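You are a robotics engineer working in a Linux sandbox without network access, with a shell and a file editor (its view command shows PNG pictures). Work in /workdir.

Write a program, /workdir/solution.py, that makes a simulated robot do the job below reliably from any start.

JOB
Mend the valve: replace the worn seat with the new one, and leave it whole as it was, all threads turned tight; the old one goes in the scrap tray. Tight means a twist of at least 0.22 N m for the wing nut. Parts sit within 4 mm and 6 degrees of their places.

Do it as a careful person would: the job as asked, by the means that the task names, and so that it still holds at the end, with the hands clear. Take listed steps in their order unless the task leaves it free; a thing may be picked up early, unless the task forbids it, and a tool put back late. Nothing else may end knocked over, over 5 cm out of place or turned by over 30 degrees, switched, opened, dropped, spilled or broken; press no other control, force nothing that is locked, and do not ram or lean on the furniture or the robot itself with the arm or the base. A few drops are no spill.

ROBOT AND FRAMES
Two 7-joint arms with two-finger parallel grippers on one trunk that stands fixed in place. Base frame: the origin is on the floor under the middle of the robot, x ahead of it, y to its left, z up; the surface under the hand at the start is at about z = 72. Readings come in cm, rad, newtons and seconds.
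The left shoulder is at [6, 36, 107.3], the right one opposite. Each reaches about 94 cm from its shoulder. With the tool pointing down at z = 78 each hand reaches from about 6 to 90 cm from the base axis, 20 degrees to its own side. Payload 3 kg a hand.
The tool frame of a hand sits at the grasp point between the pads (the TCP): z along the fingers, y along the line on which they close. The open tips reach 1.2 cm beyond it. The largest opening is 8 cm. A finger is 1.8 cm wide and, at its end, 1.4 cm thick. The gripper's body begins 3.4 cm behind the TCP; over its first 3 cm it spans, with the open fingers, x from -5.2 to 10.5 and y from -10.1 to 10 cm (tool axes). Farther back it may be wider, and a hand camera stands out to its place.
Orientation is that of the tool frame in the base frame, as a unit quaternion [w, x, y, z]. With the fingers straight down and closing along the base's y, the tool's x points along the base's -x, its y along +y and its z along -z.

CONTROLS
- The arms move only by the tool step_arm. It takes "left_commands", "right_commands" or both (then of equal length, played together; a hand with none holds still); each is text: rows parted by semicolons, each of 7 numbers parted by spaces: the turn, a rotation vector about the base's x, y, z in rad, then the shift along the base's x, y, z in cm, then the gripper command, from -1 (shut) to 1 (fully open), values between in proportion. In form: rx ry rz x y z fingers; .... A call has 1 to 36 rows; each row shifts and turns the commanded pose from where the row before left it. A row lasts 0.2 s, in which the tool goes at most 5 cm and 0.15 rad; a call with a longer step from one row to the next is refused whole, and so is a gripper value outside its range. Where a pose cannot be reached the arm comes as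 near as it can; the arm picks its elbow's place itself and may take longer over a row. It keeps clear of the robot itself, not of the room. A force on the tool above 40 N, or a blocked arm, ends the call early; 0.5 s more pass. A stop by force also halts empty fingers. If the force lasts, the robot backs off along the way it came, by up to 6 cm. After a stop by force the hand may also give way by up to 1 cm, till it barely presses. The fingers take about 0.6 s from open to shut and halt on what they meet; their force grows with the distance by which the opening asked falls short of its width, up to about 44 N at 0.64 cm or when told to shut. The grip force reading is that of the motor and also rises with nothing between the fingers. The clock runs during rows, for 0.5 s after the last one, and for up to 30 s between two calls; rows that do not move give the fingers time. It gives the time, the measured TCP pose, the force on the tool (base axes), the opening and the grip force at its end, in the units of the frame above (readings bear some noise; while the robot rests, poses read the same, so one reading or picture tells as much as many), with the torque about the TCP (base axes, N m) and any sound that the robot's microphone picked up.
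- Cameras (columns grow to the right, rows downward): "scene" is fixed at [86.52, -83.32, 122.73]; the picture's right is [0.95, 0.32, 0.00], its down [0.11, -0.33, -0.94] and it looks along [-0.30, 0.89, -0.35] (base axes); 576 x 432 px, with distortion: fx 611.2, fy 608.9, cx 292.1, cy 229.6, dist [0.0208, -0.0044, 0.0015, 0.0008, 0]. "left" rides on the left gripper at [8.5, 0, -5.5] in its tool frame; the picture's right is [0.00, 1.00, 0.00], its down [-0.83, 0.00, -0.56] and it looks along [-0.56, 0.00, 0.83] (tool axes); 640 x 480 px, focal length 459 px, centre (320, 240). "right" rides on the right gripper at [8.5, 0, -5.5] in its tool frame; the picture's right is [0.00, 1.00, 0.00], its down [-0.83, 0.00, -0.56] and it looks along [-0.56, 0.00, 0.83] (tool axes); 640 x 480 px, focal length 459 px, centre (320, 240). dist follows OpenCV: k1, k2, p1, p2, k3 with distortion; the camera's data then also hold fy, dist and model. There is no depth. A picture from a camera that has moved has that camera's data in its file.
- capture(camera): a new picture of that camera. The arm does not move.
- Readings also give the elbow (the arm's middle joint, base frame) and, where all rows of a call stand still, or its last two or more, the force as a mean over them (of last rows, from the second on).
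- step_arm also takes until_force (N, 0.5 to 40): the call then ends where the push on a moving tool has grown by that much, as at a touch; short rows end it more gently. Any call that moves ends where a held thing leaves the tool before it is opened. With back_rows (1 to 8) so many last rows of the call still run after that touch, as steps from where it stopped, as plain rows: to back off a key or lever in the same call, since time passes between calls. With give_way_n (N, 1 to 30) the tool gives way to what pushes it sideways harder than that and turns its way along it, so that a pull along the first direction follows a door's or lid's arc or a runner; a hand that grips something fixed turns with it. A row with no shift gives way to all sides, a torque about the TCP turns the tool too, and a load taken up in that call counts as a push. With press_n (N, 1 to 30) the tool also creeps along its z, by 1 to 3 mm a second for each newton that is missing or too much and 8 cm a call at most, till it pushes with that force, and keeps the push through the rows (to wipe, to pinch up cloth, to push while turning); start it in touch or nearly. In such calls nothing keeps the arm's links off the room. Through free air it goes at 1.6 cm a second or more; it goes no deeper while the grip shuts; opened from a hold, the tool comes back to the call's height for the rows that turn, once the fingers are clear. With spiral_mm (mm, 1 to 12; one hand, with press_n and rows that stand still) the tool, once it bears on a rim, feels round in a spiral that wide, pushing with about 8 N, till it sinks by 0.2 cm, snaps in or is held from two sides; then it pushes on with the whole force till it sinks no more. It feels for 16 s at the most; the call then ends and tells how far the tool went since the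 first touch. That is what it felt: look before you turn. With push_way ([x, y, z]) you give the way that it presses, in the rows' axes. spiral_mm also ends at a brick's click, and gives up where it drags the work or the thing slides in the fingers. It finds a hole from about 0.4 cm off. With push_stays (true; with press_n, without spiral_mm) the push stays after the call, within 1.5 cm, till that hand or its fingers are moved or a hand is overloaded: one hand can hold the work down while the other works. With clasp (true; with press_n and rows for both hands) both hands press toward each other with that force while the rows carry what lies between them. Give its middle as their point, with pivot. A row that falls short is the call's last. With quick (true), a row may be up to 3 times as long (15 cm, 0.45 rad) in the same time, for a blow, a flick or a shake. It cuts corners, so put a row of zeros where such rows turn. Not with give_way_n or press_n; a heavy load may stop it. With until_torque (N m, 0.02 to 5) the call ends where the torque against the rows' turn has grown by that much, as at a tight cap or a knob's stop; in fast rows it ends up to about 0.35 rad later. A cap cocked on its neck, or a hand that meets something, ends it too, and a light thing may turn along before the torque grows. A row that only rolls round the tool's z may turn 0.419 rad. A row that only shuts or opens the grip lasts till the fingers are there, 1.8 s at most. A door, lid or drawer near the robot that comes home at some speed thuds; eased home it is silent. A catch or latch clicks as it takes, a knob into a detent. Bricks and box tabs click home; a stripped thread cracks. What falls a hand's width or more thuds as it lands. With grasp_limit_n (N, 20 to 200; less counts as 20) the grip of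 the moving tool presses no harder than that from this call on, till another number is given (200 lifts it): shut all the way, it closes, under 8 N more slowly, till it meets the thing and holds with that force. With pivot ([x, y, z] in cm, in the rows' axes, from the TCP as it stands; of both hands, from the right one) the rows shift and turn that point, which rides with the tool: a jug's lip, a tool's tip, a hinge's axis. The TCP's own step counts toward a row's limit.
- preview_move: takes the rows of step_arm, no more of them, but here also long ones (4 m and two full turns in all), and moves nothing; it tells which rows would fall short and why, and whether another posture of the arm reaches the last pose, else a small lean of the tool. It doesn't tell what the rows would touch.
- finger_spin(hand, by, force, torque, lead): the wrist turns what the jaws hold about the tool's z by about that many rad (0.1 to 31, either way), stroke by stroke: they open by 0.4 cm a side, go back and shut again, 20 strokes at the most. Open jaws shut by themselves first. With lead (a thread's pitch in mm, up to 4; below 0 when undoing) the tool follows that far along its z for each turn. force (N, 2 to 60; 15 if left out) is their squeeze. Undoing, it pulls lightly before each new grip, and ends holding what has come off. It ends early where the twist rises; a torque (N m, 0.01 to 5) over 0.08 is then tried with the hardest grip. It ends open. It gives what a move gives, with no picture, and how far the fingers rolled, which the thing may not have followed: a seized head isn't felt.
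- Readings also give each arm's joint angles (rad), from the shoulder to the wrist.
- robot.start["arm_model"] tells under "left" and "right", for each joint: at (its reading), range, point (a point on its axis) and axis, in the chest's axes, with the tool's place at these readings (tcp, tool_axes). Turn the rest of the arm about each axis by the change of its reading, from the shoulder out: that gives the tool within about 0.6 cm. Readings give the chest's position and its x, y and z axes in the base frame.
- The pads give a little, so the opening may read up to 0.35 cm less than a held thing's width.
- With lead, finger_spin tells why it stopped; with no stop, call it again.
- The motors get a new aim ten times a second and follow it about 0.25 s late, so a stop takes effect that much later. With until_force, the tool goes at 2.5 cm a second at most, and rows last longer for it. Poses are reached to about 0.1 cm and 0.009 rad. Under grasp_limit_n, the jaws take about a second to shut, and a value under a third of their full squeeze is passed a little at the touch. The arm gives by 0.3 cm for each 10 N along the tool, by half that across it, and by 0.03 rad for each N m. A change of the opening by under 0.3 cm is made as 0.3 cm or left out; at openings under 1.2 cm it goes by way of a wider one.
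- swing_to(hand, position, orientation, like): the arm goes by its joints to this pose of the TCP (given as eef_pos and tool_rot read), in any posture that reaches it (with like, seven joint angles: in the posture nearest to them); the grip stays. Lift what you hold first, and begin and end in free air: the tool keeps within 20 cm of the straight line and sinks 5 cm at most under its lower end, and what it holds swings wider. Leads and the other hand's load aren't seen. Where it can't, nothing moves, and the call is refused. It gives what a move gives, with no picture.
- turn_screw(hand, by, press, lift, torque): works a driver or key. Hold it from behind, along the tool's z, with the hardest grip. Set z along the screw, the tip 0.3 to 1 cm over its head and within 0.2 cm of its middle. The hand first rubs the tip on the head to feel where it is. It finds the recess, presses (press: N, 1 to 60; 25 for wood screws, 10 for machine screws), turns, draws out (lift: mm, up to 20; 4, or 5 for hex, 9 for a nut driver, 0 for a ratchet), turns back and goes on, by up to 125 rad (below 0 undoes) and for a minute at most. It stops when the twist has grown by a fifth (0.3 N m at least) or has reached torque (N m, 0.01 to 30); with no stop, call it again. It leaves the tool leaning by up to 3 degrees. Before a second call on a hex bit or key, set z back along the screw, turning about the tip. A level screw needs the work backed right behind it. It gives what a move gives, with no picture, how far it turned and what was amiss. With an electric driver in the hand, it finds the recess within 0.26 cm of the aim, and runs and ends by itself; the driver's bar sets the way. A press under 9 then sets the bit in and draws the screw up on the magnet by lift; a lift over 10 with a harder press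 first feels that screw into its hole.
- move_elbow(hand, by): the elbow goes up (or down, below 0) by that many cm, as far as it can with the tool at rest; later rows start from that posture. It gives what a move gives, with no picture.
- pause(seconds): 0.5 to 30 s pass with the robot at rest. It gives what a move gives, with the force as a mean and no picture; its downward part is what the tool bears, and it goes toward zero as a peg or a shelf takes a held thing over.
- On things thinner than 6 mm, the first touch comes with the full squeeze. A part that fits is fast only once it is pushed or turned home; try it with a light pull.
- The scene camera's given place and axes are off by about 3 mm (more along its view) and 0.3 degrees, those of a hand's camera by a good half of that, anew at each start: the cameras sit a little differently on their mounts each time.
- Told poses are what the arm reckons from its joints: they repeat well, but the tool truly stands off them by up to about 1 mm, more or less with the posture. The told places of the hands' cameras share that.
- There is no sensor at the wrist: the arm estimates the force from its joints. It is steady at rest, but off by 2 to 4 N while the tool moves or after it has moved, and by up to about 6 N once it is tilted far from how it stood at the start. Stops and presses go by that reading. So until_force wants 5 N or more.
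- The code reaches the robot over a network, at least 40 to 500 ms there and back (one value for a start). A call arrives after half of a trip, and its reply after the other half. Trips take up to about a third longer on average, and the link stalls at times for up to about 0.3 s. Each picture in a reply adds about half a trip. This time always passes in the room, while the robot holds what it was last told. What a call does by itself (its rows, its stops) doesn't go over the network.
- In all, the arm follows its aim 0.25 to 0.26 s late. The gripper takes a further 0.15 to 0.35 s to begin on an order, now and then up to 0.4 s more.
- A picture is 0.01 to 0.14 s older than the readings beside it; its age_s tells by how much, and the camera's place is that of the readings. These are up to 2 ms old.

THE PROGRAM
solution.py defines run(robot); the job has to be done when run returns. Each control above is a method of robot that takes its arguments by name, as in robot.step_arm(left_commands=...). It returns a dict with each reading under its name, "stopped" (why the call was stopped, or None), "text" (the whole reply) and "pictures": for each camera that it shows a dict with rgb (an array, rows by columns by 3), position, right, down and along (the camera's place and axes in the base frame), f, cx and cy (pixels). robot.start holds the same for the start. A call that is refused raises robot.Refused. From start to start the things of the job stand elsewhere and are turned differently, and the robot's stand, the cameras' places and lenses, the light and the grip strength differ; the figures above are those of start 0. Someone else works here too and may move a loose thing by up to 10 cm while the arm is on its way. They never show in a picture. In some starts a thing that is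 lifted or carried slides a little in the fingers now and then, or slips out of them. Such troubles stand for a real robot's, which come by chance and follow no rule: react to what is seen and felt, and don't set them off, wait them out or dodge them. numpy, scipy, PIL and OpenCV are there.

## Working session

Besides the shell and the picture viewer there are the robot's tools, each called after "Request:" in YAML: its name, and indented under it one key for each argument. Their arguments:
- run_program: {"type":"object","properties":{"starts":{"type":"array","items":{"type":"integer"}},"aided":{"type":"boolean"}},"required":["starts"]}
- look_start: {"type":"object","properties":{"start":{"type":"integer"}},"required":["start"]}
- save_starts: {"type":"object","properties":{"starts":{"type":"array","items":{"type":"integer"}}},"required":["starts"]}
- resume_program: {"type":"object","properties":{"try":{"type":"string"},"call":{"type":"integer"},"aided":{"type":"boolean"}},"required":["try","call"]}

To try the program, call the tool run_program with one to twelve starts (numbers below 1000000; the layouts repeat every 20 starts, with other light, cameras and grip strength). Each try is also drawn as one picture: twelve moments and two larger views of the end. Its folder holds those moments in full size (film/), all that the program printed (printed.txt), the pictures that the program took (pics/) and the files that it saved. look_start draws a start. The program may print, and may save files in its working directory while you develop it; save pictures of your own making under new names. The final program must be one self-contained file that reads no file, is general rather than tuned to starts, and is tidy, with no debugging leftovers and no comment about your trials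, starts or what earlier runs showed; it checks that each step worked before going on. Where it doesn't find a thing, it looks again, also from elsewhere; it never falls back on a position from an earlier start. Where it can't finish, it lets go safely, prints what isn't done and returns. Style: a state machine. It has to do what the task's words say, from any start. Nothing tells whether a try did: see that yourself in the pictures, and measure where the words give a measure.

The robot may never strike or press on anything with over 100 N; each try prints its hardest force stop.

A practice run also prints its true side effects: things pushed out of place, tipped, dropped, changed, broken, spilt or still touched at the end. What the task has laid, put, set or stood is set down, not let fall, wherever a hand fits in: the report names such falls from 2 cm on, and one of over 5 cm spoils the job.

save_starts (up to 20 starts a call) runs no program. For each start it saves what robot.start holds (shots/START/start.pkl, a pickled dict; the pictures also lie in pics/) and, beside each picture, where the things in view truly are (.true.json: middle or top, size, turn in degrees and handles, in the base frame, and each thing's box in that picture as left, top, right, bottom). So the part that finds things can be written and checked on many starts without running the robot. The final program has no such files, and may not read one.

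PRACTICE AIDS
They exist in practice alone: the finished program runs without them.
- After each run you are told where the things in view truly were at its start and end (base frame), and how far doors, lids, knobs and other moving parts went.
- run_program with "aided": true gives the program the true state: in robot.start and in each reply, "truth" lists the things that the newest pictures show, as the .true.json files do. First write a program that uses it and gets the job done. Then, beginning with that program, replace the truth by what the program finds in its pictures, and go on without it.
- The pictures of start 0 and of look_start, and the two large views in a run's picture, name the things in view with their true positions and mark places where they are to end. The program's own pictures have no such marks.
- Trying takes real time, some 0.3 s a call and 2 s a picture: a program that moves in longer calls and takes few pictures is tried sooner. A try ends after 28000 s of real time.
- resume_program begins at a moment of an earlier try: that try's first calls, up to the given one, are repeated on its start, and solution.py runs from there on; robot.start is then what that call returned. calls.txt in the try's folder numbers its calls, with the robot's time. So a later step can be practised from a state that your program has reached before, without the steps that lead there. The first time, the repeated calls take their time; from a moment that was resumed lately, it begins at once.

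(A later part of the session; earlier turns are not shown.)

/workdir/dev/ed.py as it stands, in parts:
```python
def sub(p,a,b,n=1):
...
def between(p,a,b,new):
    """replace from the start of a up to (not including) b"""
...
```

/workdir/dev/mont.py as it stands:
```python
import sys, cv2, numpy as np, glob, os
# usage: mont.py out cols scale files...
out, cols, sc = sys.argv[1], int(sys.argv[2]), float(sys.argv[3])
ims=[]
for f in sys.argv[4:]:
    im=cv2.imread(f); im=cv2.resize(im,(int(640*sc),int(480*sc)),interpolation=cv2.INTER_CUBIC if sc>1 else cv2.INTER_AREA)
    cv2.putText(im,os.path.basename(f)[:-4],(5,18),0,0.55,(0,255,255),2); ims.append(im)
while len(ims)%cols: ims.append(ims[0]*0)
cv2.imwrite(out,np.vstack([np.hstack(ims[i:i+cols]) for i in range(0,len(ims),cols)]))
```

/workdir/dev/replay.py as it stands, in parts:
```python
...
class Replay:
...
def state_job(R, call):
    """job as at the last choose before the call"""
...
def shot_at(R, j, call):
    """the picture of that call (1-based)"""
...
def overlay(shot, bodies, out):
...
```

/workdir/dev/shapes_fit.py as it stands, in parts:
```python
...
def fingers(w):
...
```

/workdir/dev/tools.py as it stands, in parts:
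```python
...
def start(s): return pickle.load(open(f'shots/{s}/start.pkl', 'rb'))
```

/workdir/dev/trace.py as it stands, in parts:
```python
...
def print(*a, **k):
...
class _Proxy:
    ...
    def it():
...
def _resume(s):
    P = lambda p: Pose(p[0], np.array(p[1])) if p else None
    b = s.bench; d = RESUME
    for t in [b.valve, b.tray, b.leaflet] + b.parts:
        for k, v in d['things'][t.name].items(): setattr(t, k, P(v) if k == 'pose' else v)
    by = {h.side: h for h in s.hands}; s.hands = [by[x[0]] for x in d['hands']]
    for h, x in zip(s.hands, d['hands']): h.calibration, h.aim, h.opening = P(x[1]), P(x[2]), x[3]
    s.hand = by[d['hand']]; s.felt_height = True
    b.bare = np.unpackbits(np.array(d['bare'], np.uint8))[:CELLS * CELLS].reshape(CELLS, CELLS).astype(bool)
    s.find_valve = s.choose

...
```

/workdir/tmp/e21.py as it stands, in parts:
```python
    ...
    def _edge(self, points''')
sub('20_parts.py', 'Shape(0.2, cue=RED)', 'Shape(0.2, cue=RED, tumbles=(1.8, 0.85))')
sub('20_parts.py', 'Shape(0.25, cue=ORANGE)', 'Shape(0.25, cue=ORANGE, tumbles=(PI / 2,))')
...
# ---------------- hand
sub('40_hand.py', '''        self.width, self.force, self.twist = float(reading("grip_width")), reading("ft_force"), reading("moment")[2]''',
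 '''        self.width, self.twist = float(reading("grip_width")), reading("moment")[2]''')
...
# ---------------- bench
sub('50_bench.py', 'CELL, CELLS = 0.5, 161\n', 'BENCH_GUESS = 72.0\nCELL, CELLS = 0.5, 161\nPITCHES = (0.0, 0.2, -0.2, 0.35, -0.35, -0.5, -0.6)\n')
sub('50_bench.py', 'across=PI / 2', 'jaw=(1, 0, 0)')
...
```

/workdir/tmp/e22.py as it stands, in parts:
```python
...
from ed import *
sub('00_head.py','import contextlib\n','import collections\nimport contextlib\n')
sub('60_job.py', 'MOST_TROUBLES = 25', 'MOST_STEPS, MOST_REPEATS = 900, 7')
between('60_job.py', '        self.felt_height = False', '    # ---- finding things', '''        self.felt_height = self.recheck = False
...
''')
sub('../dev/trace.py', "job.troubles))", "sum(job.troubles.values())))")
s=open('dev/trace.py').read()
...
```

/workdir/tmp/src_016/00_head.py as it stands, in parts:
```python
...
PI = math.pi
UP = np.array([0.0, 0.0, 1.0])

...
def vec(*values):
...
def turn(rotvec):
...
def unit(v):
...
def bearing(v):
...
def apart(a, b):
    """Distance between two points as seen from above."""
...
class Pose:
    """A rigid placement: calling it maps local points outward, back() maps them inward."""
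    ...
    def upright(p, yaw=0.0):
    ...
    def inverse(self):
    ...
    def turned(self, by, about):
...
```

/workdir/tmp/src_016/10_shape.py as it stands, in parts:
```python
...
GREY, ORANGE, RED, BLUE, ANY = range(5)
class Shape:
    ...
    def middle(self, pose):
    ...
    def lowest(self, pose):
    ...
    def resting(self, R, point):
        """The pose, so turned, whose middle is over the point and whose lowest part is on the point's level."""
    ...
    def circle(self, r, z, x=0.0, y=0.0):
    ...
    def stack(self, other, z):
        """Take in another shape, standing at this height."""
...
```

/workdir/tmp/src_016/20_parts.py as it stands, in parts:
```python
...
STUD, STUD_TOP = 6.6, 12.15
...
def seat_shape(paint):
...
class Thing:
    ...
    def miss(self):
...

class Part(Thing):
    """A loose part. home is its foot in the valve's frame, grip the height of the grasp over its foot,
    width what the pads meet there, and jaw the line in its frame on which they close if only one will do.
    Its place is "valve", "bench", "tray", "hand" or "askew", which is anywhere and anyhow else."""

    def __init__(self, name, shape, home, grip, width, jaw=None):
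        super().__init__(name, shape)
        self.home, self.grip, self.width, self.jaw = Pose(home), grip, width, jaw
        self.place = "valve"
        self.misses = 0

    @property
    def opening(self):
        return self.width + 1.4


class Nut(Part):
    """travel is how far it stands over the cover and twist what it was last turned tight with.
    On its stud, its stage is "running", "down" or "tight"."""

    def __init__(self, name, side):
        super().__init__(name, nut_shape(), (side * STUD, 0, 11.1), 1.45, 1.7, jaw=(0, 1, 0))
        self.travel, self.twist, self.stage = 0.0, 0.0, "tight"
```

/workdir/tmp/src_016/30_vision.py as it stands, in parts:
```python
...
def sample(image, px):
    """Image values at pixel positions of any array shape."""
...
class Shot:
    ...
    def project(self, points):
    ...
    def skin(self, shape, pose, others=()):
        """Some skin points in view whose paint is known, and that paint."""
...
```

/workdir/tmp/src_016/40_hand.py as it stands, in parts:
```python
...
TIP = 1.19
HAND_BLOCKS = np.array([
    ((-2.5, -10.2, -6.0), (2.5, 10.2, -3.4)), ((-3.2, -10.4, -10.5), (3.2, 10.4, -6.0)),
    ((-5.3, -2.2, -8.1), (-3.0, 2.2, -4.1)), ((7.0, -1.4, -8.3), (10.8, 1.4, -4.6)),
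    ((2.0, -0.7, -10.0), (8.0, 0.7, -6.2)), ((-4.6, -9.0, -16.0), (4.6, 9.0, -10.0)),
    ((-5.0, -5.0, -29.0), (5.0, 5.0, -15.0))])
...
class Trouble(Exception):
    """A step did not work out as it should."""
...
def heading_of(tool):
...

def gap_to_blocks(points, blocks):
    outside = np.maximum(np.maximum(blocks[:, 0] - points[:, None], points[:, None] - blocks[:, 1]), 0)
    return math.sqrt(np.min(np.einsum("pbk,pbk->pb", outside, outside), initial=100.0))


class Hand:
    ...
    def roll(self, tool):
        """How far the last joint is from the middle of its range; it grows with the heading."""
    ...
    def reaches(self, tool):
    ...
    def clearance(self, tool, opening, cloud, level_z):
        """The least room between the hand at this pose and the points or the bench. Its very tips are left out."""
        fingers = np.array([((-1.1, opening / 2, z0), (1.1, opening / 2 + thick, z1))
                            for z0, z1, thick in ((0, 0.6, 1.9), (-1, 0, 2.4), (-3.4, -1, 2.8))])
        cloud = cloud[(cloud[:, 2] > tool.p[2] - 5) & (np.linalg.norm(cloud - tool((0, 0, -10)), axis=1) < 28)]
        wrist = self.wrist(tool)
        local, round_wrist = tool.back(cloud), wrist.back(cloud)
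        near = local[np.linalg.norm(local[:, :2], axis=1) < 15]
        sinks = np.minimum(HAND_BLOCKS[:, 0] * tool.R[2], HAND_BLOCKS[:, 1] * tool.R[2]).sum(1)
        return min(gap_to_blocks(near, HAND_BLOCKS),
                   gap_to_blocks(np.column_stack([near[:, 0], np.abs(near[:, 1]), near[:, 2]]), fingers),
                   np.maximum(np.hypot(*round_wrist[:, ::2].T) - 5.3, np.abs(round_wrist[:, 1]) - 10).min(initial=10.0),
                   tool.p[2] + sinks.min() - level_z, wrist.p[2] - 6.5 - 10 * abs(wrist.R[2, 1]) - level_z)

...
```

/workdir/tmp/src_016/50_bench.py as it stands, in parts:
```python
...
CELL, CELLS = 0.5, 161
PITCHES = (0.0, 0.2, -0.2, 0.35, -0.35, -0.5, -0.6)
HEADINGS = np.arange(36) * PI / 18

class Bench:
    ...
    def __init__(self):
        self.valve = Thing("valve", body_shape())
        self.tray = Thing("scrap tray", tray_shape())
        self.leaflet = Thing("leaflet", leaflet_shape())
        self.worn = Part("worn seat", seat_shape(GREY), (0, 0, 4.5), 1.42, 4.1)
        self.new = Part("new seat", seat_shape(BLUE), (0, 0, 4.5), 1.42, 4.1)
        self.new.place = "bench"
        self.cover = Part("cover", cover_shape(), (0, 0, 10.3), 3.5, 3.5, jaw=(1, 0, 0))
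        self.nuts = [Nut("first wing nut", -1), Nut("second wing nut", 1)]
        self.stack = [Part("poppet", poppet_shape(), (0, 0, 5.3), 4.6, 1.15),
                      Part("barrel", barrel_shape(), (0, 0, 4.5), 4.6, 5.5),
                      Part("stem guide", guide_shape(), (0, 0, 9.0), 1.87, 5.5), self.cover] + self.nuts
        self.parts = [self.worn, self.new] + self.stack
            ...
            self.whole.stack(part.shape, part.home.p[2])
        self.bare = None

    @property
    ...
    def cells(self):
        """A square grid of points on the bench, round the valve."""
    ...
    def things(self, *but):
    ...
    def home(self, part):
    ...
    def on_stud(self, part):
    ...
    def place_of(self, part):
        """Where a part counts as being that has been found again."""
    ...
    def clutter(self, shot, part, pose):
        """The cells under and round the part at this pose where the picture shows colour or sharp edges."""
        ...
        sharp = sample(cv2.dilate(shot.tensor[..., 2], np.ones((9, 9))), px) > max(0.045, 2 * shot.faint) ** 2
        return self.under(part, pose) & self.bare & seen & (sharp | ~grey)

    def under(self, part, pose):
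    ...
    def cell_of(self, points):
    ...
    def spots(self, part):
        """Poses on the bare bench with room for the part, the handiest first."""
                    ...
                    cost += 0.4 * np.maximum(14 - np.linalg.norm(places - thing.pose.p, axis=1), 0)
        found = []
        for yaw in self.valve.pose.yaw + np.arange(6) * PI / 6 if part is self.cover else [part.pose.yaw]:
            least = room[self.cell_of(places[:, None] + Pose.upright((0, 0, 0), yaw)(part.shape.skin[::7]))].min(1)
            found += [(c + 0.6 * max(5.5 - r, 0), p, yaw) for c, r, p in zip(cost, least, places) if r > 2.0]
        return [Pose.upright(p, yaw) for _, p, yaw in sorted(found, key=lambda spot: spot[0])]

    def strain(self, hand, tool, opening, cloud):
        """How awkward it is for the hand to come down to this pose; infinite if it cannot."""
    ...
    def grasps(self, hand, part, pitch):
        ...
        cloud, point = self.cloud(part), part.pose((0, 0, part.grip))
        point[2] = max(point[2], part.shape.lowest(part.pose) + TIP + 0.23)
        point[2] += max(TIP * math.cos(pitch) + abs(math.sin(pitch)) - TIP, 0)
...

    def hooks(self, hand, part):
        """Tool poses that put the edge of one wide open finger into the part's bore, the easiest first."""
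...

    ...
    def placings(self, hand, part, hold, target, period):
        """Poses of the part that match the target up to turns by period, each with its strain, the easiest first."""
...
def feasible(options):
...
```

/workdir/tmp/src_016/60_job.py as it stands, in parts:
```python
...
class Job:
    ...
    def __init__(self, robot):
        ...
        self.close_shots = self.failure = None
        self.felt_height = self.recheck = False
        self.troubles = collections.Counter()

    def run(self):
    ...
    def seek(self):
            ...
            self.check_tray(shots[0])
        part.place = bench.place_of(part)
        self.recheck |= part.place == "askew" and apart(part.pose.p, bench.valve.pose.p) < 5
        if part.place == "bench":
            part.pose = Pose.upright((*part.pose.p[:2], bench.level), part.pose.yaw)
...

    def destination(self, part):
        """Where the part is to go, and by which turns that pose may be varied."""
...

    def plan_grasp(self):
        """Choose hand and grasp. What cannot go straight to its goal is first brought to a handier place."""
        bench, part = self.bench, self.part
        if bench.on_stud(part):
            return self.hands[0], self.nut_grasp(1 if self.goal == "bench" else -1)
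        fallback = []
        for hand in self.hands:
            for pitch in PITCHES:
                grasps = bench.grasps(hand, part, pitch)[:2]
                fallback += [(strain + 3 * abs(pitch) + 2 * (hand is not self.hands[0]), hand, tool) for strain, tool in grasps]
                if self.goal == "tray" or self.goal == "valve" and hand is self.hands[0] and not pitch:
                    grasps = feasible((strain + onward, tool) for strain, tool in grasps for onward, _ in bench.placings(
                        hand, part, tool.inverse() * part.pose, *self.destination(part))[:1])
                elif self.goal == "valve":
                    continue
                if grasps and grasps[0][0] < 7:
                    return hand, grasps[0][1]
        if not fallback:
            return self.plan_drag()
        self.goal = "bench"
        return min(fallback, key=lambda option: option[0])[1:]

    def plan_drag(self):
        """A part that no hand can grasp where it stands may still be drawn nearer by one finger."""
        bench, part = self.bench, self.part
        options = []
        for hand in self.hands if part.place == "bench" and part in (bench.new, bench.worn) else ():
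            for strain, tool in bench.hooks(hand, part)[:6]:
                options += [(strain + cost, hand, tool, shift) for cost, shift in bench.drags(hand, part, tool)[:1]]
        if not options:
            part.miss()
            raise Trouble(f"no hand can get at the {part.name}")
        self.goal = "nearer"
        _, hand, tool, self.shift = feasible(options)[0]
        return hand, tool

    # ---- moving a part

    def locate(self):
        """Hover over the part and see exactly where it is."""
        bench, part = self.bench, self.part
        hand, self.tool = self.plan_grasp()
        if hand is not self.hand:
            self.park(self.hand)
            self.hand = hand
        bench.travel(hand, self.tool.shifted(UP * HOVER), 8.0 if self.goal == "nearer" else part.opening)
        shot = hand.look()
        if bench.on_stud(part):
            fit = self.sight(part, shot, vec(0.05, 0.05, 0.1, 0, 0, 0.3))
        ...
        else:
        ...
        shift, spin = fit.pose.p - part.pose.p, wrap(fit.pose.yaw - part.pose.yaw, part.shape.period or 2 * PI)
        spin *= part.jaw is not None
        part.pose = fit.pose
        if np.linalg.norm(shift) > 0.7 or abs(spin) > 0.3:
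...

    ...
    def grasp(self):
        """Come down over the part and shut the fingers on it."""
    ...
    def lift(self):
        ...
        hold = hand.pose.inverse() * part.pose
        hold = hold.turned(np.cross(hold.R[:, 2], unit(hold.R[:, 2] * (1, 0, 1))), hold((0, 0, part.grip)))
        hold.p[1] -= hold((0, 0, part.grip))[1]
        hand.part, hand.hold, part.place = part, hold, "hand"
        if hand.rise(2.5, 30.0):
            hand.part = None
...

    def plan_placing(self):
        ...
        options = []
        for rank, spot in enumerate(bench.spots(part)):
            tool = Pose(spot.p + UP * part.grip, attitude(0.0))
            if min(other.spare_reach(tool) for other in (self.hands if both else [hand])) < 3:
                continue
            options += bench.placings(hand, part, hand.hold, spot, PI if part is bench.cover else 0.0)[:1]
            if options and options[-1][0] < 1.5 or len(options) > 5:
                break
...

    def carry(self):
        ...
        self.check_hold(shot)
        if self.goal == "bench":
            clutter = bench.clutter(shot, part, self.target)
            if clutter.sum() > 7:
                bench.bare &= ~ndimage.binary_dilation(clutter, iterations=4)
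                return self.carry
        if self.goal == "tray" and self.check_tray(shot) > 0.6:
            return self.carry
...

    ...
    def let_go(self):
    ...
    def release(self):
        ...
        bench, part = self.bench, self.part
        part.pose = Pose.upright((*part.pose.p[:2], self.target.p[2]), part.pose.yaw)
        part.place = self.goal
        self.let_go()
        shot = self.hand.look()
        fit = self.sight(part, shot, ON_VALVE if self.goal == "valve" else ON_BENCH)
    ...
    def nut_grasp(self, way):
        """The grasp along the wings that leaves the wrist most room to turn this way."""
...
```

```bash
cd /workdir && python3 dev/mont.py tmp/m.png 2 1 runs/016_start19/ov014_c116.jpg runs/016_start19/ov015_c118.jpg runs/016_start19/ov016_c120.jpg runs/016_start19/ov017_c122.jpg; cat dev/replay.py; ls runs/016_start18; grep -h clutter runs/01[56]*/trace.txt | sort | uniq -c
```

```text
"""offline replay of a try's replies"""
import sys, glob, pickle, os; sys.path.insert(0,'dev')
from tools import *
exec(''.join(open(f).read() for f in sorted(glob.glob('src/*.py'))))
class Replay:
    class Refused(Exception): pass
    def __init__(s, run):
        s.d='runs/%s/'%run; L=pickle.load(open(s.d+'log.pkl','rb')); s.log=L['log']; s.states=L['states']; s.n=0
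        s.start=dict(L['start']); s.start['pictures']={c:load_pic(s.d+'pics/000_%s.png'%c) for c in ('scene','left','right')}
        files=[f for f in sorted(glob.glob(s.d+'pics/*.png')) if '/000_' not in f]
        caps=[i for i,l in enumerate(s.log) if l[0]=='capture']
        s.pic=dict(zip(caps,files))
    def __getattr__(s,name):
        def call(**kw):
            n,k,r=s.log[s.n]; assert n==name,(s.n,n,name); r=dict(r)
            if n=='capture': r['pictures']={k['camera']:load_pic(s.pic[s.n])}
            s.n+=1; return r
        return call
def state_job(R, call):
    """job as at the last choose before the call"""
    j=Job(R); d=R.states[max(k for k in R.states if k<=call)]; b=j.bench
    P=lambda p: Pose(p[0],np.array(p[1])) if p else None
    for t in [b.valve,b.tray,b.leaflet]+b.parts:
        for k,v in d['things'][t.name].items(): setattr(t,k,P(v) if k=='pose' else v)
    by={h.side:h for h in j.hands}; j.hands=[by[x[0]] for x in d['hands']]
    for h,x in zip(j.hands,d['hands']): h.calibration,h.aim,h.opening=P(x[1]),P(x[2]),x[3]
    j.hand=by[d['hand']]; b.bare=np.unpackbits(np.array(d['bare'],np.uint8))[:CELLS*CELLS].reshape(CELLS,CELLS).astype(bool)
    return j
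def shot_at(R, j, call):
    """the picture of that call (1-based)"""
    R.n=call-1; h=[h for h in j.hands if h.side==R.log[R.n][1]['camera']][0]; h._read([l[2] for l in R.log[:R.n] if h.side+'_eef_pos' in l[2]][-1]); return h.look()
def overlay(shot, bodies, out):
    im=np.ascontiguousarray(shot.image.astype(np.uint8)[:,:,::-1])
    for s,p in bodies:
        for q in shot.outline(s,p)[1]: cv2.circle(im,tuple((q*16).astype(int)),14,(0,255,0),-1,cv2.LINE_AA,4)
    if out: cv2.imwrite(out,im)
    return im
bare.jpg
calls.txt
film
film.png
log.pkl
ov001_c0.jpg
ov002_c9.jpg
ov003_c9.jpg
ov004_c9.jpg
ov005_c9.jpg
ov006_c9.jpg
ov007_c17.jpg
ov008_c56.jpg
ov009_c62.jpg
ov010_c64.jpg
ov011_c108.jpg
ov012_c110.jpg
ov013_c110.jpg
ov014_c114.jpg
ov015_c114.jpg
ov016_c116.jpg
ov017_c125.jpg
ov018_c125.jpg
ov019_c125.jpg
ov020_c127.jpg
ov021_c136.jpg
ov022_c136.jpg
ov023_c136.jpg
ov024_c138.jpg
ov025_c147.jpg
ov026_c147.jpg
ov027_c147.jpg
ov028_c149.jpg
ov029_c158.jpg
ov030_c158.jpg
ov031_c158.jpg
ov032_c160.jpg
ov033_c169.jpg
ov034_c169.jpg
ov035_c169.jpg
ov036_c171.jpg
ov037_c180.jpg
ov038_c180.jpg
ov039_c180.jpg
ov040_c182.jpg
pics
printed.txt
solution.py
trace.txt
     81     clutter 0
     17     clutter 1
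      1     clutter 14
      8     clutter 2
      2     clutter 26
      1     clutter 28
      7     clutter 3
      1     clutter 31
      1     clutter 32
      3     clutter 4
      1     clutter 43
      1     clutter 55
```

View /workdir/tmp/m.png

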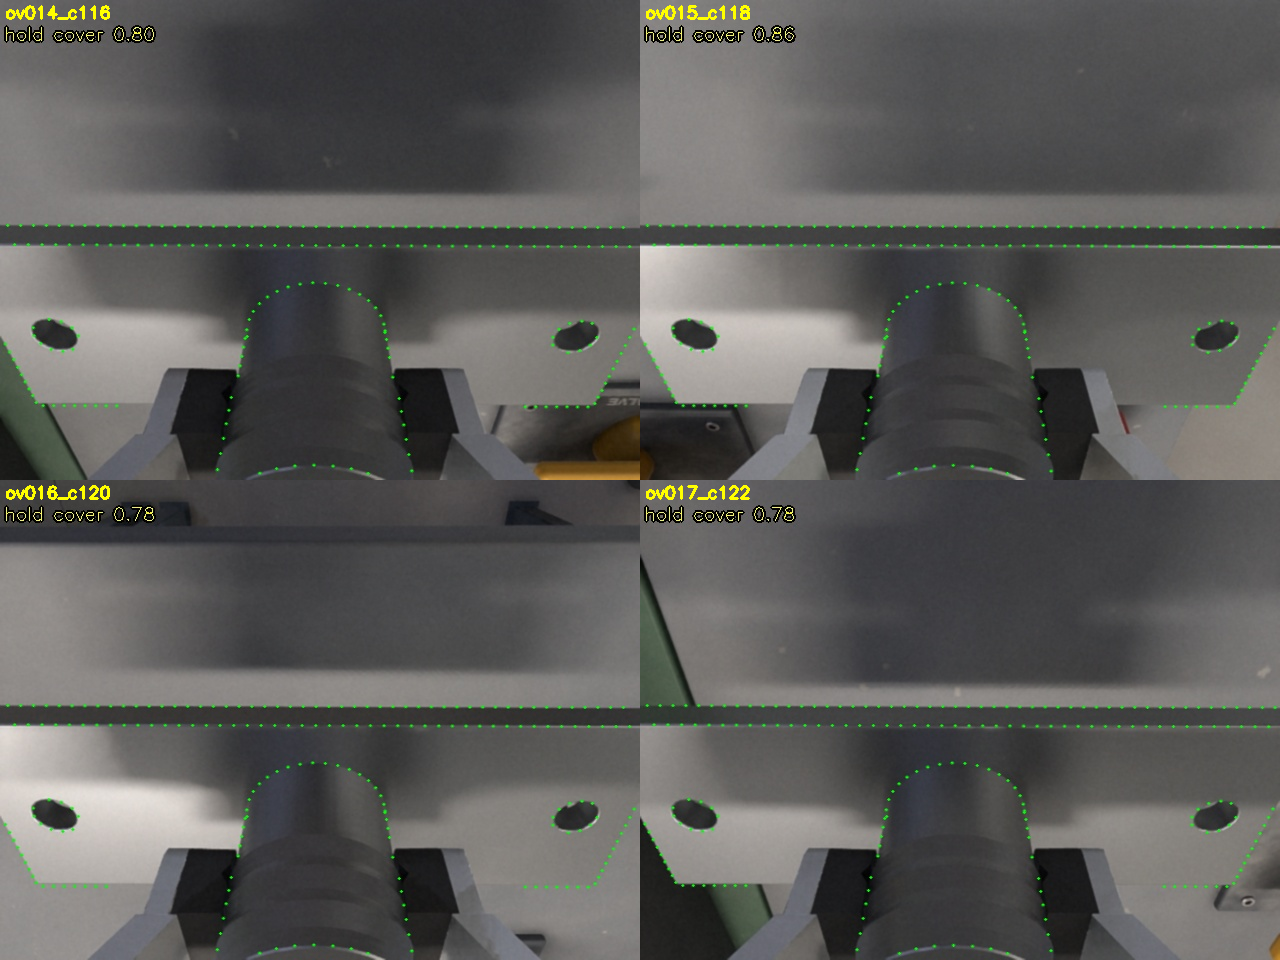

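```bash
cd /workdir && cat > tmp/cl.py <<'E'
import sys; sys.path.insert(0,'dev')
from replay import *
ims=[]
for run,calls in (('016_start19',(116,122)),):
    R=Replay(run)
    for c in calls:
        j=state_job(R,c); s=shot_at(R,j,c); h=j.hand; b=j.bench; p=b.cover
        p.pose=Pose.upright(h.pose.p-UP*3.4,-PI/4)
        cl=b.clutter(s,p,Pose.upright((*p.pose.p[:2],b.level),p.pose.yaw))
        im=overlay(s,[],None)
        for q in s.project(b.cells[cl]): cv2.circle(im,tuple(q.astype(int)),3,(0,0,255),-1)
        print(cl.sum(), s.faint, np.sqrt(sample(cv2.dilate(s.tensor[...,2],np.ones((9,9))),s.project(b.cells[cl]))).max())
        ims.append(im)
cv2.imwrite('tmp/m.png',np.hstack(ims))
import pickle
st=pickle.load(open('shots/0/start.pkl','rb')); print(st['arm_model']['right']['range'])
E
python3 tmp/cl.py; grep -B3 "clutter [1-9][0-9]" runs/015*/trace.txt | grep "hold\|clutter" | cut -c1-200
```

```text
32 0.01850195912959598 0.09852455
26 0.017773508161657164 0.09718056
[[-2.86234, 2.86234], [-1.72788, 1.72788], [-2.86234, 2.86234], [0.10472, 3.03687], [-2.86234, 2.86234], [-0.57596, 3.12414], [-3.64774, 2.07694]]
runs/015_start9/trace.txt-    hold c118 cover 0.88 [0.0,-0.08,3.4] d[0.04,-0.09,-0.04] rot[0.0,-0.0,0.1] [([80.0,26.0,81.5],0.0,0)]
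runs/015_start9/trace.txt:    clutter 43
```

View /workdir/tmp/m.png

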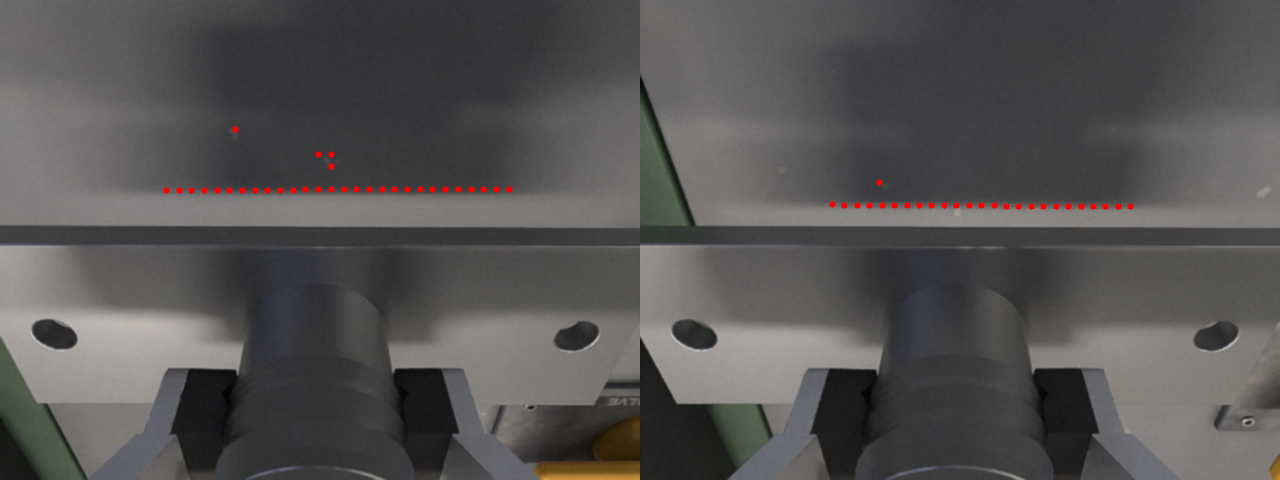

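```bash
cd /workdir && cat dev/ed.py && cat > tmp/e23.py <<'E'
import sys; sys.path.insert(0,'dev')
from ed import *
# ---- clutter is a preference
sub('50_bench.py','''        self.bare = None
''','''        self.bare, self.shunned = np.zeros((2, CELLS, CELLS), bool)
''')
sub('50_bench.py','''        return self.under(part, pose) & self.bare & seen & (sharp | ~grey)
''','''        return self.under(part, pose) & self.bare & ~self.shunned & seen & (sharp | ~grey)
''')
between('50_bench.py','''        found = []
        for yaw in self.valve.pose.yaw''','''        return [Pose.upright(p, yaw) for _, p, yaw''','''        found = []
        for yaw in self.valve.pose.yaw + np.arange(6) * PI / 6 if part is self.cover else [part.pose.yaw]:
            covered = self.cell_of(places[:, None] + Pose.upright((0, 0, 0), yaw)(part.shape.skin[::7]))
            least = room[covered].min(1)
            costs = cost + 0.6 * np.maximum(5.5 - least, 0) + 20 * self.shunned[covered].any(1)
            found += [(c, p, yaw) for c, r, p in zip(costs, least, places) if r > 2.0]
''')
sub('60_job.py','''        if self.goal == "bench":
            clutter = bench.clutter(shot, part, self.target)
            if clutter.sum() > 7:
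                bench.bare &= ~ndimage.binary_dilation(clutter, iterations=4)
                return self.carry
''','''        if self.goal == "bench" and self.detours < 2:
            clutter = bench.clutter(shot, part, self.target)
            if clutter.sum() > 7:
                self.detours += 1
                bench.shunned |= ndimage.binary_dilation(clutter, iterations=5)
                return self.carry
''')
sub('60_job.py','''        hand.part, hand.hold, part.place = part, hold, "hand"
''','''        hand.part, hand.hold, part.place, self.detours = part, hold, "hand", 0
''')
sub('60_job.py','''        self.felt_height = self.recheck = False
''','''        self.felt_height = self.recheck = False
        self.detours = 0
''')
# ---- toppled parts
between('20_parts.py','''class Part(Thing):''','''    @property
    def opening''','''class Part(Thing):
    """A loose part. home is its foot in the valve's frame. Its place is "valve", "bench", "tray", "hand",
    or "askew", which is anywhere and anyhow else.

    It comes with a way to take it and perhaps another for when it has fallen over. Each tells the height of the
    grip over its foot, the width that the pads meet there, and the line on which the jaws close if only one will do.
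    """

    def __init__(self, name, shape, home, *ways):
        super().__init__(name, shape)
        self.home, self.ways = Pose(home), ways
        self.place, self.misses = "valve", 0
        self.note_fallen(False)

    def note_fallen(self, fallen):
        self.fallen = fallen
        self.grip, self.width, self.jaw = self.ways[-1 if fallen else 0]

''')
sub('20_parts.py','''(side * STUD, 0, 11.1), 1.45, 1.7, jaw=(0, 1, 0))''','''(side * STUD, 0, 11.1), (1.45, 1.7, (0, 1, 0)), (1.73, 4.25, (1, 0, 0)))''')
sub('50_bench.py','''seat_shape(GREY), (0, 0, 4.5), 1.42, 4.1)''','''seat_shape(GREY), (0, 0, 4.5), (1.42, 4.1, None))''')
sub('50_bench.py','''seat_shape(BLUE), (0, 0, 4.5), 1.42, 4.1)''','''seat_shape(BLUE), (0, 0, 4.5), (1.42, 4.1, None))''')
sub('50_bench.py','''(0, 0, 10.3), 3.5, 3.5, jaw=(1, 0, 0))''','''(0, 0, 10.3), (3.5, 3.5, (1, 0, 0)))''')
sub('50_bench.py','''(0, 0, 5.3), 4.6, 1.15)''','''(0, 0, 5.3), (4.6, 1.15, None))''')
sub('50_bench.py','''(0, 0, 4.5), 4.6, 5.5)''','''(0, 0, 4.5), (4.6, 5.5, None), (4.0, 5.5, None))''')
sub('50_bench.py','''(0, 0, 9.0), 1.87, 5.5)''','''(0, 0, 9.0), (1.87, 5.5, None))''')
sub('50_bench.py','''PITCHES = (0.0, 0.2, -0.2, 0.35, -0.35, -0.5, -0.6)
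''','''PITCHES, STEEP_PITCHES = (0.0, 0.2, -0.2, 0.35, -0.35, -0.5, -0.6), (0.45, -0.75)
''')
between('50_bench.py','''        point[2] = max(point[2], part.shape.lowest''','''    def hooks''','''        point[2] = max(point[2], part.shape.lowest(part.pose) + TIP + (0.05 if part.fallen else 0.23))
        point[2] += max(TIP * math.cos(pitch) + abs(math.sin(pitch)) - TIP, 0)
        headings = HEADINGS if part.jaw is None else bearing(part.pose.R @ part.jaw) + vec(PI / 2, -PI / 2)
        options = []
        for tool in (Pose(point, attitude(heading, pitch)) for heading in headings):
            skew = abs(tool.R[:, 1] @ part.pose.R[:, 2])
            if skew < 0.4:
                lean = self.stance(part, tool.inverse() * part.pose, Pose(UP * self.level)).tilt
                options.append((self.strain(hand, tool, part.opening, cloud) + 10 * skew + 25 * lean, tool))
        return feasible(options)

    def stance(self, part, hold, spot):
        """How to let go of a part on the spot. One that had fallen may have to lean, lest the hand meet the bench."""
        axis = unit(np.cross(UP, (spot * hold.inverse()).R[:, 2]))
        for lean in np.arange(0, PI, 0.05) if part.fallen else ():
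            pose = part.shape.resting(turn(axis * lean) @ spot.R, spot.p)
            tool = pose * hold.inverse()
            if underside(tool) > spot.p[2] + 0.6 and tool.R[2, 2] < -0.4:
                return pose
        return spot

''')
sub('40_hand.py','''        sinks = np.minimum(HAND_BLOCKS[:, 0] * tool.R[2], HAND_BLOCKS[:, 1] * tool.R[2]).sum(1)
''','')
sub('40_hand.py','''tool.p[2] + sinks.min() - level_z''','''underside(tool) - level_z''')
sub('40_hand.py','''def gap_to_blocks(''','''def underside(tool):
    """The level of the lowest corner of the hand, without its fingers."""
    return tool.p[2] + np.min(HAND_BLOCKS * tool.R[2], 1).sum(1).min()


def gap_to_blocks(''')
sub('60_job.py','''        part.place = bench.place_of(part)
        self.recheck''','''        part.place = bench.place_of(part)
        part.note_fallen(part.pose.tilt > 0.7)
        self.recheck''')
sub('60_job.py','''            for pitch in PITCHES:
                grasps = bench.grasps(hand, part, pitch)[:2]''','''            for pitch in PITCHES + STEEP_PITCHES * part.fallen:
                grasps = bench.grasps(hand, part, pitch)[:2]''')
sub('60_job.py','''        for rank, spot in enumerate(bench.spots(part)):
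''','''        for spot in bench.spots(part):
''')
sub('60_job.py','''            options += bench.placings(hand, part, hand.hold, spot, PI if part is bench.cover else 0.0)[:1]
''','''            stance = bench.stance(part, hand.hold, spot)
            options += bench.placings(hand, part, hand.hold, stance, PI if part is bench.cover else 0.0)[:1]
''')
sub('60_job.py','''        part.pose = Pose.upright((*part.pose.p[:2], self.target.p[2]), part.pose.yaw)
        part.place = self.goal
        self.let_go()
''','''        part.pose = Pose.upright((*part.pose.p[:2], part.shape.lowest(self.target)), part.pose.yaw)
        part.place = self.goal
        self.let_go()
        part.note_fallen(False)
''')
E
python3 tmp/e23.py && ./build.sh && cat dev/res.py
```

```text
def sub(p,a,b,n=1):
    p='/workdir/src/'+p if not p.startswith(('/','dev')) else p
    s=open(p).read(); assert s.count(a)>=1,(p,a); assert n==0 or s.count(a)==n,(p,a,s.count(a)); s=s.replace(a,b); open(p,'w').write(s)
def between(p,a,b,new):
    """replace from the start of a up to (not including) b"""
    p='/workdir/src/'+p
    s=open(p).read(); i=s.index(a); j=s.index(b,i+1) if b else len(s); open(p,'w').write(s[:i]+new+s[j:])
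2009 solution.py
import pickle,sys
d=pickle.load(open('runs/%s/log.pkl'%sys.argv[1],'rb'))['states']
c=max(k for k in d if k<=int(sys.argv[2])); print('resume at',c,file=sys.stderr); print('RESUME=%r'%d[c])
```

```bash
cd /workdir && python3 - <<'E'
import sys; sys.path.insert(0,'dev')
from ed import *
sub('../dev/trace.py',"    by = {h.side: h for h in s.hands}; s.hands","    for t in b.parts: t.note_fallen(bool(t.pose and t.pose.tilt > 0.7))\n    by = {h.side: h for h in s.hands}; s.hands")
sub('dev/replay.py',"    by={h.side:h for h in j.hands}","    for t in b.parts: t.note_fallen(bool(t.pose and t.pose.tilt > 0.7))\n    by={h.side:h for h in j.hands}")
E
cat > tmp/up.py <<'E'
import sys,time; sys.path.insert(0,'dev')
from replay import *
R=Replay('016_start18')
for name in ('nut','poppet','barrel'):
  for yaw in np.arange(0,6.2,PI/3):
    j=state_job(R,114); b=j.bench; p=b.nuts[0]
    if name!='nut':
        at=p.pose.p.copy(); p.pose=b.home(p); p.place='valve'; p=b.stack[name=='barrel']; p.place='askew'; p.note_fallen(True)
        p.pose=p.shape.resting(turn((p.shape.tumbles[0],0,0)),vec(at[0],at[1]-4,b.level))
    p.pose=p.pose.turned(UP*yaw,p.shape.middle(p.pose))
    j.part,j.goal=p,'bench'; t=time.time()
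    h,tool=j.plan_grasp(); j.hand=h; h.aim=tool; h.hold=tool.inverse()*p.pose; t1=time.time()
    tg=j.plan_placing(); tl=tg*h.hold.inverse()
    print(name,'%.1f'%yaw,h.side,'pick head %.2f pitch %.2f roll %.2f'%(heading_of(tool),math.asin(-tool.R[2,0]),h.roll(tool)),'| lean %.2f head %.2f pitch %.2f roll %.2f dot %.2f z %.1f'%(tg.tilt,heading_of(tl),math.asin(-tl.R[2,0]),h.roll(tl),unit(tl.p-h.shoulder)@tl.R[:,2],tl.p[2]-b.level),np.round(tg.p,1),'%.1f %.1f s'%(t1-t,time.time()-t1))
E
python3 tmp/up.py
```

```text
Traceback (most recent call last):
  File "/workdir/tmp/up.py", line 12, in <module>
    h,tool=j.plan_grasp(); j.hand=h; h.aim=tool; h.hold=tool.inverse()*p.pose; t1=time.time()
           ~~~~~~~~~~~~^^
  File "<string>", line 1427, in plan_grasp
  File "<string>", line 1440, in plan_drag
replay.Trouble: no hand can get at the first wing nut
```

```bash
cd /workdir && cat > tmp/up2.py <<'E'
import sys,time; sys.path.insert(0,'dev')
from replay import *
R=Replay('016_start18')
j=state_job(R,114); b=j.bench; p=b.nuts[0]; h=j.hands[0]
print(p.pose.p,p.pose.R.round(2),p.fallen,p.jaw,p.shape.lowest(p.pose),[ (t.name,t.pose.p.round(1)) for t in b.things()])
cloud=b.cloud(p)
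for pitch in (0,0.35,0.45,-0.5):
  for hd in bearing(p.pose.R@p.jaw)+vec(PI/2,-PI/2):
    tool=Pose(p.pose((0,0,p.grip))*(1,1,0)+UP*(b.level+1.6),attitude(hd,pitch))
    print(pitch,round(hd,2),h.reaches(tool),round(h.roll(tool),2),round(h.clearance(tool,p.opening,cloud,b.level),2),b.stance(p,tool.inverse()*p.pose,Pose(UP*b.level)).tilt, abs(tool.R[:,1]@p.pose.R[:,2]))
E
python3 tmp/up2.py; python3 dev/mont.py tmp/m.png 2 1 runs/016_start18/ov014_c114.jpg runs/016_start18/ov016_c116.jpg
```

```text
[ 52.53817998 -16.50640206  72.93608353] [[-0.94 -0.31 -0.15]
 [-0.15 -0.04  0.99]
 [-0.31  0.95 -0.01]] True (1, 0, 0) 72.02439028870592 [('valve', array([70.6, -4.2, 72. ])), ('scrap tray', array([57.4, 11.4, 72. ])), ('leaflet', array([79.5,  9.8, 72. ])), ('worn seat', array([70.6, -4.2, 76.5])), ('new seat', array([ 79. , -18.5,  72. ])), ('poppet', array([70.6, -4.2, 77.3])), ('barrel', array([70.6, -4.2, 76.5])), ('stem guide', array([70.6, -4.2, 81. ])), ('cover', array([70.6, -4.2, 82.3])), ('first wing nut', array([ 52.5, -16.5,  72.9])), ('second wing nut', array([ 59.7, -13.8,  72. ]))]
0 -1.42 False -2.63 0.06 0.7000000000000001 0.003064186628968353
0 -4.56 True 0.51 0.06 1.0500000000000003 0.0030641866289681887
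0.35 -1.42 False -2.82 0.05 0.3500000000000001 0.0030641866289683535
0.35 -4.56 True 0.76 0.06 1.4500000000000002 0.003064186628968161
0.45 -1.42 False -2.86 0.05 0.3000000000000005 0.003064186628968353
0.45 -4.56 True 0.83 0.06 1.5499999999999998 0.0030641866289681887
-0.5 -1.42 True -2.28 0.06 1.2000000000000004 0.0030641866289683535
-0.5 -4.56 True 0.26 0.05 0.5499999999999999 0.003064186628968161
```

View /workdir/tmp/m.png

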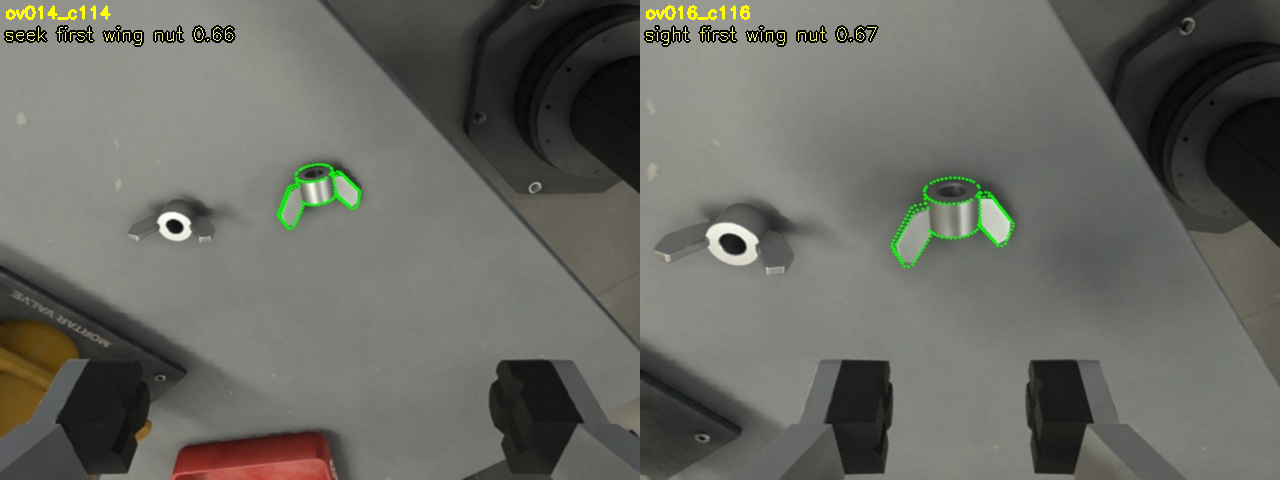

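```bash
cd /workdir && cat > tmp/e24.py <<'E'
import sys; sys.path.insert(0,'dev')
from ed import *
between('20_parts.py','''class Part(Thing):''','''    @property
    def opening''','''class Part(Thing):
    """A loose part. home is its foot in the valve's frame. Its place is "valve", "bench", "tray", "hand",
    or "askew", which is anywhere and anyhow else.

    Each of the ways to take it tells the height of the grip over its foot, the width that the pads meet there, and
    the line on which the jaws close, if not any across its axis will do. Only the first way serves to fit it.
    """

    def __init__(self, name, shape, home, *ways):
        super().__init__(name, shape)
        self.home, self.ways = Pose(home), ways
        self.place, self.misses = "valve", 0
        self.take_by(ways[0])

    def take_by(self, way):
        self.grip, self.width, self.jaw = way

    @property
    def fallen(self):
        return self.pose.tilt > 0.7

''')
sub('20_parts.py','''(side * STUD, 0, 11.1), (1.45, 1.7, (0, 1, 0)), (1.73, 4.25, (1, 0, 0)))''','''(side * STUD, 0, 11.1),
                         (1.45, 1.7, SIDEWAYS), (1.73, 4.25, LENGTHWAYS), (0.75, 1.45, UP))''')
sub('00_head.py','''UP = np.array([0.0, 0.0, 1.0])''','''LENGTHWAYS, SIDEWAYS, UP = np.eye(3)''')
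sub('50_bench.py','''(3.5, 3.5, (1, 0, 0)))''','''(3.5, 3.5, LENGTHWAYS), (3.5, 3.5, None))''')
sub('50_bench.py','''(4.6, 1.15, None))''','''(4.6, 1.15, None), (3.2, 6.35, UP))''')
sub('50_bench.py','''(4.6, 5.5, None), (4.0, 5.5, None))''','''(4.6, 5.5, None), (2.5, 4.95, UP))''')
sub('50_bench.py','''            skew = abs(tool.R[:, 1] @ part.pose.R[:, 2])
''','''            skew = abs(tool.R[:, 1] @ part.pose.R[:, 2] if part.jaw is None else part.pose.R[2] @ part.jaw)
''')
sub('50_bench.py','''np.arange(0, PI, 0.05) if part.fallen else ():''','''np.arange(0, PI, 0.05):''')
sub('60_job.py','''        part.note_fallen(part.pose.tilt > 0.7)
''','')
sub('60_job.py','''        part.note_fallen(False)
''','')
between('60_job.py','''    def plan_grasp(self):''','''    def plan_drag''','''    def plan_grasp(self):
        """Choose hand and grasp. What cannot go straight to its goal is first brought to a handier place."""
        bench, part = self.bench, self.part
        part.take_by(part.ways[0])
        if bench.on_stud(part):
            return self.hands[0], self.nut_grasp(1 if self.goal == "bench" else -1)
        fallback = []
        for way, hand, pitch in itertools.product(part.ways, self.hands, PITCHES + STEEP_PITCHES * part.fallen):
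            part.take_by(way)
            grasps = bench.grasps(hand, part, pitch)[:2]
            awkward = 3 * abs(pitch) + 2 * (hand is not self.hands[0]) + 4 * (way is not part.ways[0])
            fallback += [(strain + awkward, hand, tool, way) for strain, tool in grasps]
            if part.fallen or way is not part.ways[0] or self.goal == "valve" and (pitch or hand is not self.hands[0]):
                continue
            if self.goal != "bench":
                grasps = feasible((strain + onward, tool) for strain, tool in grasps for onward, _ in bench.placings(
                    hand, part, tool.inverse() * part.pose, *self.destination(part))[:1])
            if grasps and grasps[0][0] < 7:
                return hand, grasps[0][1]
        if not fallback:
            return None
        _, hand, tool, way = feasible(fallback)[0]
        part.take_by(way)
        self.goal = "bench"
        return hand, tool

''')
sub('60_job.py','''        if not options:
            part.miss()
            raise Trouble(f"no hand can get at the {part.name}")
        self.goal = "nearer"
        _, hand, tool, self.shift = feasible(options)[0]
        return hand, tool
''','''        if not options:
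            return None
        _, hand, tool, self.shift = feasible(options)[0]
        self.goal = "nearer"
        return hand, tool

    def make_room(self):
        """No hand can get at the part: move aside the nearest one that may be in the way."""
        bench, part = self.bench, self.part
        bench.shunned |= np.linalg.norm(bench.cells - part.pose.p, axis=2) < 13
        for other in sorted(bench.parts, key=lambda other: apart(other.pose.p, part.pose.p))[1:]:
            near = apart(other.pose.p, part.pose.p) < 10 + other.shape.radius
            self.part, self.goal = other, "bench"
            if near and other.place in ("bench", "askew") and other.shoves < 3 and self.plan_grasp():
                other.shoves += 1
                return self.locate
        part.miss()
        raise Trouble(f"no hand can get at the {part.name}")
''')
sub('20_parts.py','''        self.place, self.misses = "valve", 0
''','''        self.place, self.misses, self.shoves = "valve", 0, 0
''')
sub('60_job.py','''        hand, self.tool = self.plan_grasp()
''','''        plan = self.plan_grasp() or self.plan_drag()
        if not plan:
            return self.make_room
        hand, self.tool = plan
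''')
sub('60_job.py','''        spin *= part.jaw is not None
''','''        spin *= part.jaw is not None and not part.fallen
''')
sub('60_job.py','''        hold = hold.turned(np.cross(hold.R[:, 2], unit(hold.R[:, 2] * (1, 0, 1))), hold((0, 0, part.grip)))
''','''        square_axis = SIDEWAYS * np.sign(hold.R[1, 2]) if part.jaw is UP else unit(hold.R[:, 2] * (1, 0, 1))
        hold = hold.turned(np.cross(hold.R[:, 2], square_axis), hold((0, 0, part.grip)))
''')
sub('../dev/trace.py',"    for t in b.parts: t.note_fallen(bool(t.pose and t.pose.tilt > 0.7))\n","")
sub('dev/replay.py',"    for t in b.parts: t.note_fallen(bool(t.pose and t.pose.tilt > 0.7))\n","")
E
python3 tmp/e24.py && ./build.sh && sed -i "s/; p.note_fallen(True)//; s/h,tool=j.plan_grasp();/h,tool=j.plan_grasp(); name1=name+str([w[0]==p.grip for w in p.ways].index(True));/; s/print(name,/print(name1,/" tmp/up.py && python3 tmp/up.py
```

```text
2031 solution.py
nut2 0.0 right pick head 0.15 pitch -0.00 roll -1.05 | lean 1.20 head -0.05 pitch -0.00 roll -1.09 dot 0.65 z 1.4 [54.9 -9.5 72.9] 0.1 0.3 s
nut1 1.0 right pick head -0.37 pitch 0.35 roll -1.82 | lean 0.35 head -0.92 pitch -0.88 roll -1.89 dot 0.29 z 2.1 [51.6 -5.2 72.4] 0.2 0.3 s
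nut1 2.1 right pick head 0.68 pitch 0.35 roll -0.42 | lean 0.35 head 1.52 pitch -0.88 roll -0.03 dot -0.07 z 2.1 [51.4 -4.9 72.4] 0.2 0.3 s
nut1 3.1 right pick head -1.42 pitch -0.75 roll -2.09 | lean 0.30 head -0.22 pitch 0.53 roll -2.00 dot 0.74 z 2.1 [51.  -4.9 72.3] 0.1 0.3 s
nut1 4.2 right pick head 2.77 pitch 0.45 roll 1.70 | lean 0.30 head 3.10 pitch -0.83 roll 0.98 dot 0.87 z 2.1 [52.9 -7.3 72.3] 0.1 0.3 s
nut1 5.2 left pick head -2.46 pitch 0.35 roll -1.01 | lean 0.35 head -3.01 pitch -0.88 roll -0.80 dot 0.73 z 2.1 [53.  -7.7 72.4] 0.2 0.2 s
poppet0 0.0 right pick head 1.57 pitch 0.45 roll 0.83 | lean 0.20 head 2.27 pitch -1.15 roll 0.37 dot 0.32 z 4.7 [53.3 -6.7 72.2] 0.4 0.3 s
poppet0 1.0 right pick head 2.62 pitch 0.45 roll 1.67 | lean 0.20 head 2.27 pitch -1.15 roll 0.36 dot 0.32 z 4.7 [52.7 -7.  72.2] 0.4 0.3 s
poppet0 2.1 right pick head -2.79 pitch 0.45 roll 2.38 | lean 0.20 head 1.93 pitch -1.12 roll 0.21 dot 0.38 z 4.7 [52.8 -7.7 72.2] 0.4 0.3 s
poppet0 3.1 left pick head -1.57 pitch 0.45 roll -0.14 | lean 0.20 head -1.75 pitch -1.15 roll -0.11 dot -0.26 z 4.7 [51.2 -5.9 72.2] 0.4 0.1 s
poppet0 4.2 right pick head -0.52 pitch 0.45 roll -2.01 | lean 0.20 head -1.22 pitch -1.15 roll -1.94 dot 0.37 z 4.7 [51.7 -7.7 72.2] 0.4 0.3 s
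poppet0 5.2 right pick head 0.52 pitch 0.45 roll -0.44 | lean 0.20 head 1.75 pitch -1.15 roll 0.16 dot -0.10 z 4.7 [51.7 -7.  72.2] 0.4 0.3 s
barrel0 0.0 right pick head 1.57 pitch 0.45 roll 0.83 | lean 0.00 head 2.44 pitch -1.12 roll 0.41 dot 0.44 z 4.6 [52.2 -6.3 72. ] 0.3 0.1 s
barrel0 1.0 right pick head 2.62 pitch 0.45 roll 1.67 | lean 0.00 head 2.44 pitch -1.12 roll 0.41 dot 0.44 z 4.6 [52.2 -6.3 72. ] 0.4 0.3 s
barrel0 2.1 right pick head -2.62 pitch 0.45 roll 2.52 | lean 0.00 head 2.44 pitch -1.12 roll 0.41 dot 0.44 z 4.6 [52.2 -6.3 72. ] 0.4 0.3 s
barrel0 3.1 left pick head -1.57 pitch 0.45 roll -0.14 | lean 0.00 head -2.09 pitch -1.12 roll -0.29 dot 0.01 z 4.6 [53.3 -7.3 72. ] 0.3 0.0 s
barrel0 4.2 right pick head -0.52 pitch 0.45 roll -2.00 | lean 0.00 head -1.22 pitch -1.12 roll -1.95 dot 0.38 z 4.6 [51.2 -7.3 72. ] 0.4 0.2 s
barrel0 5.2 right pick head 0.52 pitch 0.45 roll -0.44 | lean 0.00 head 1.57 pitch -1.12 roll 0.04 dot -0.22 z 4.6 [50.1 -6.3 72. ] 0.4 0.3 s
```

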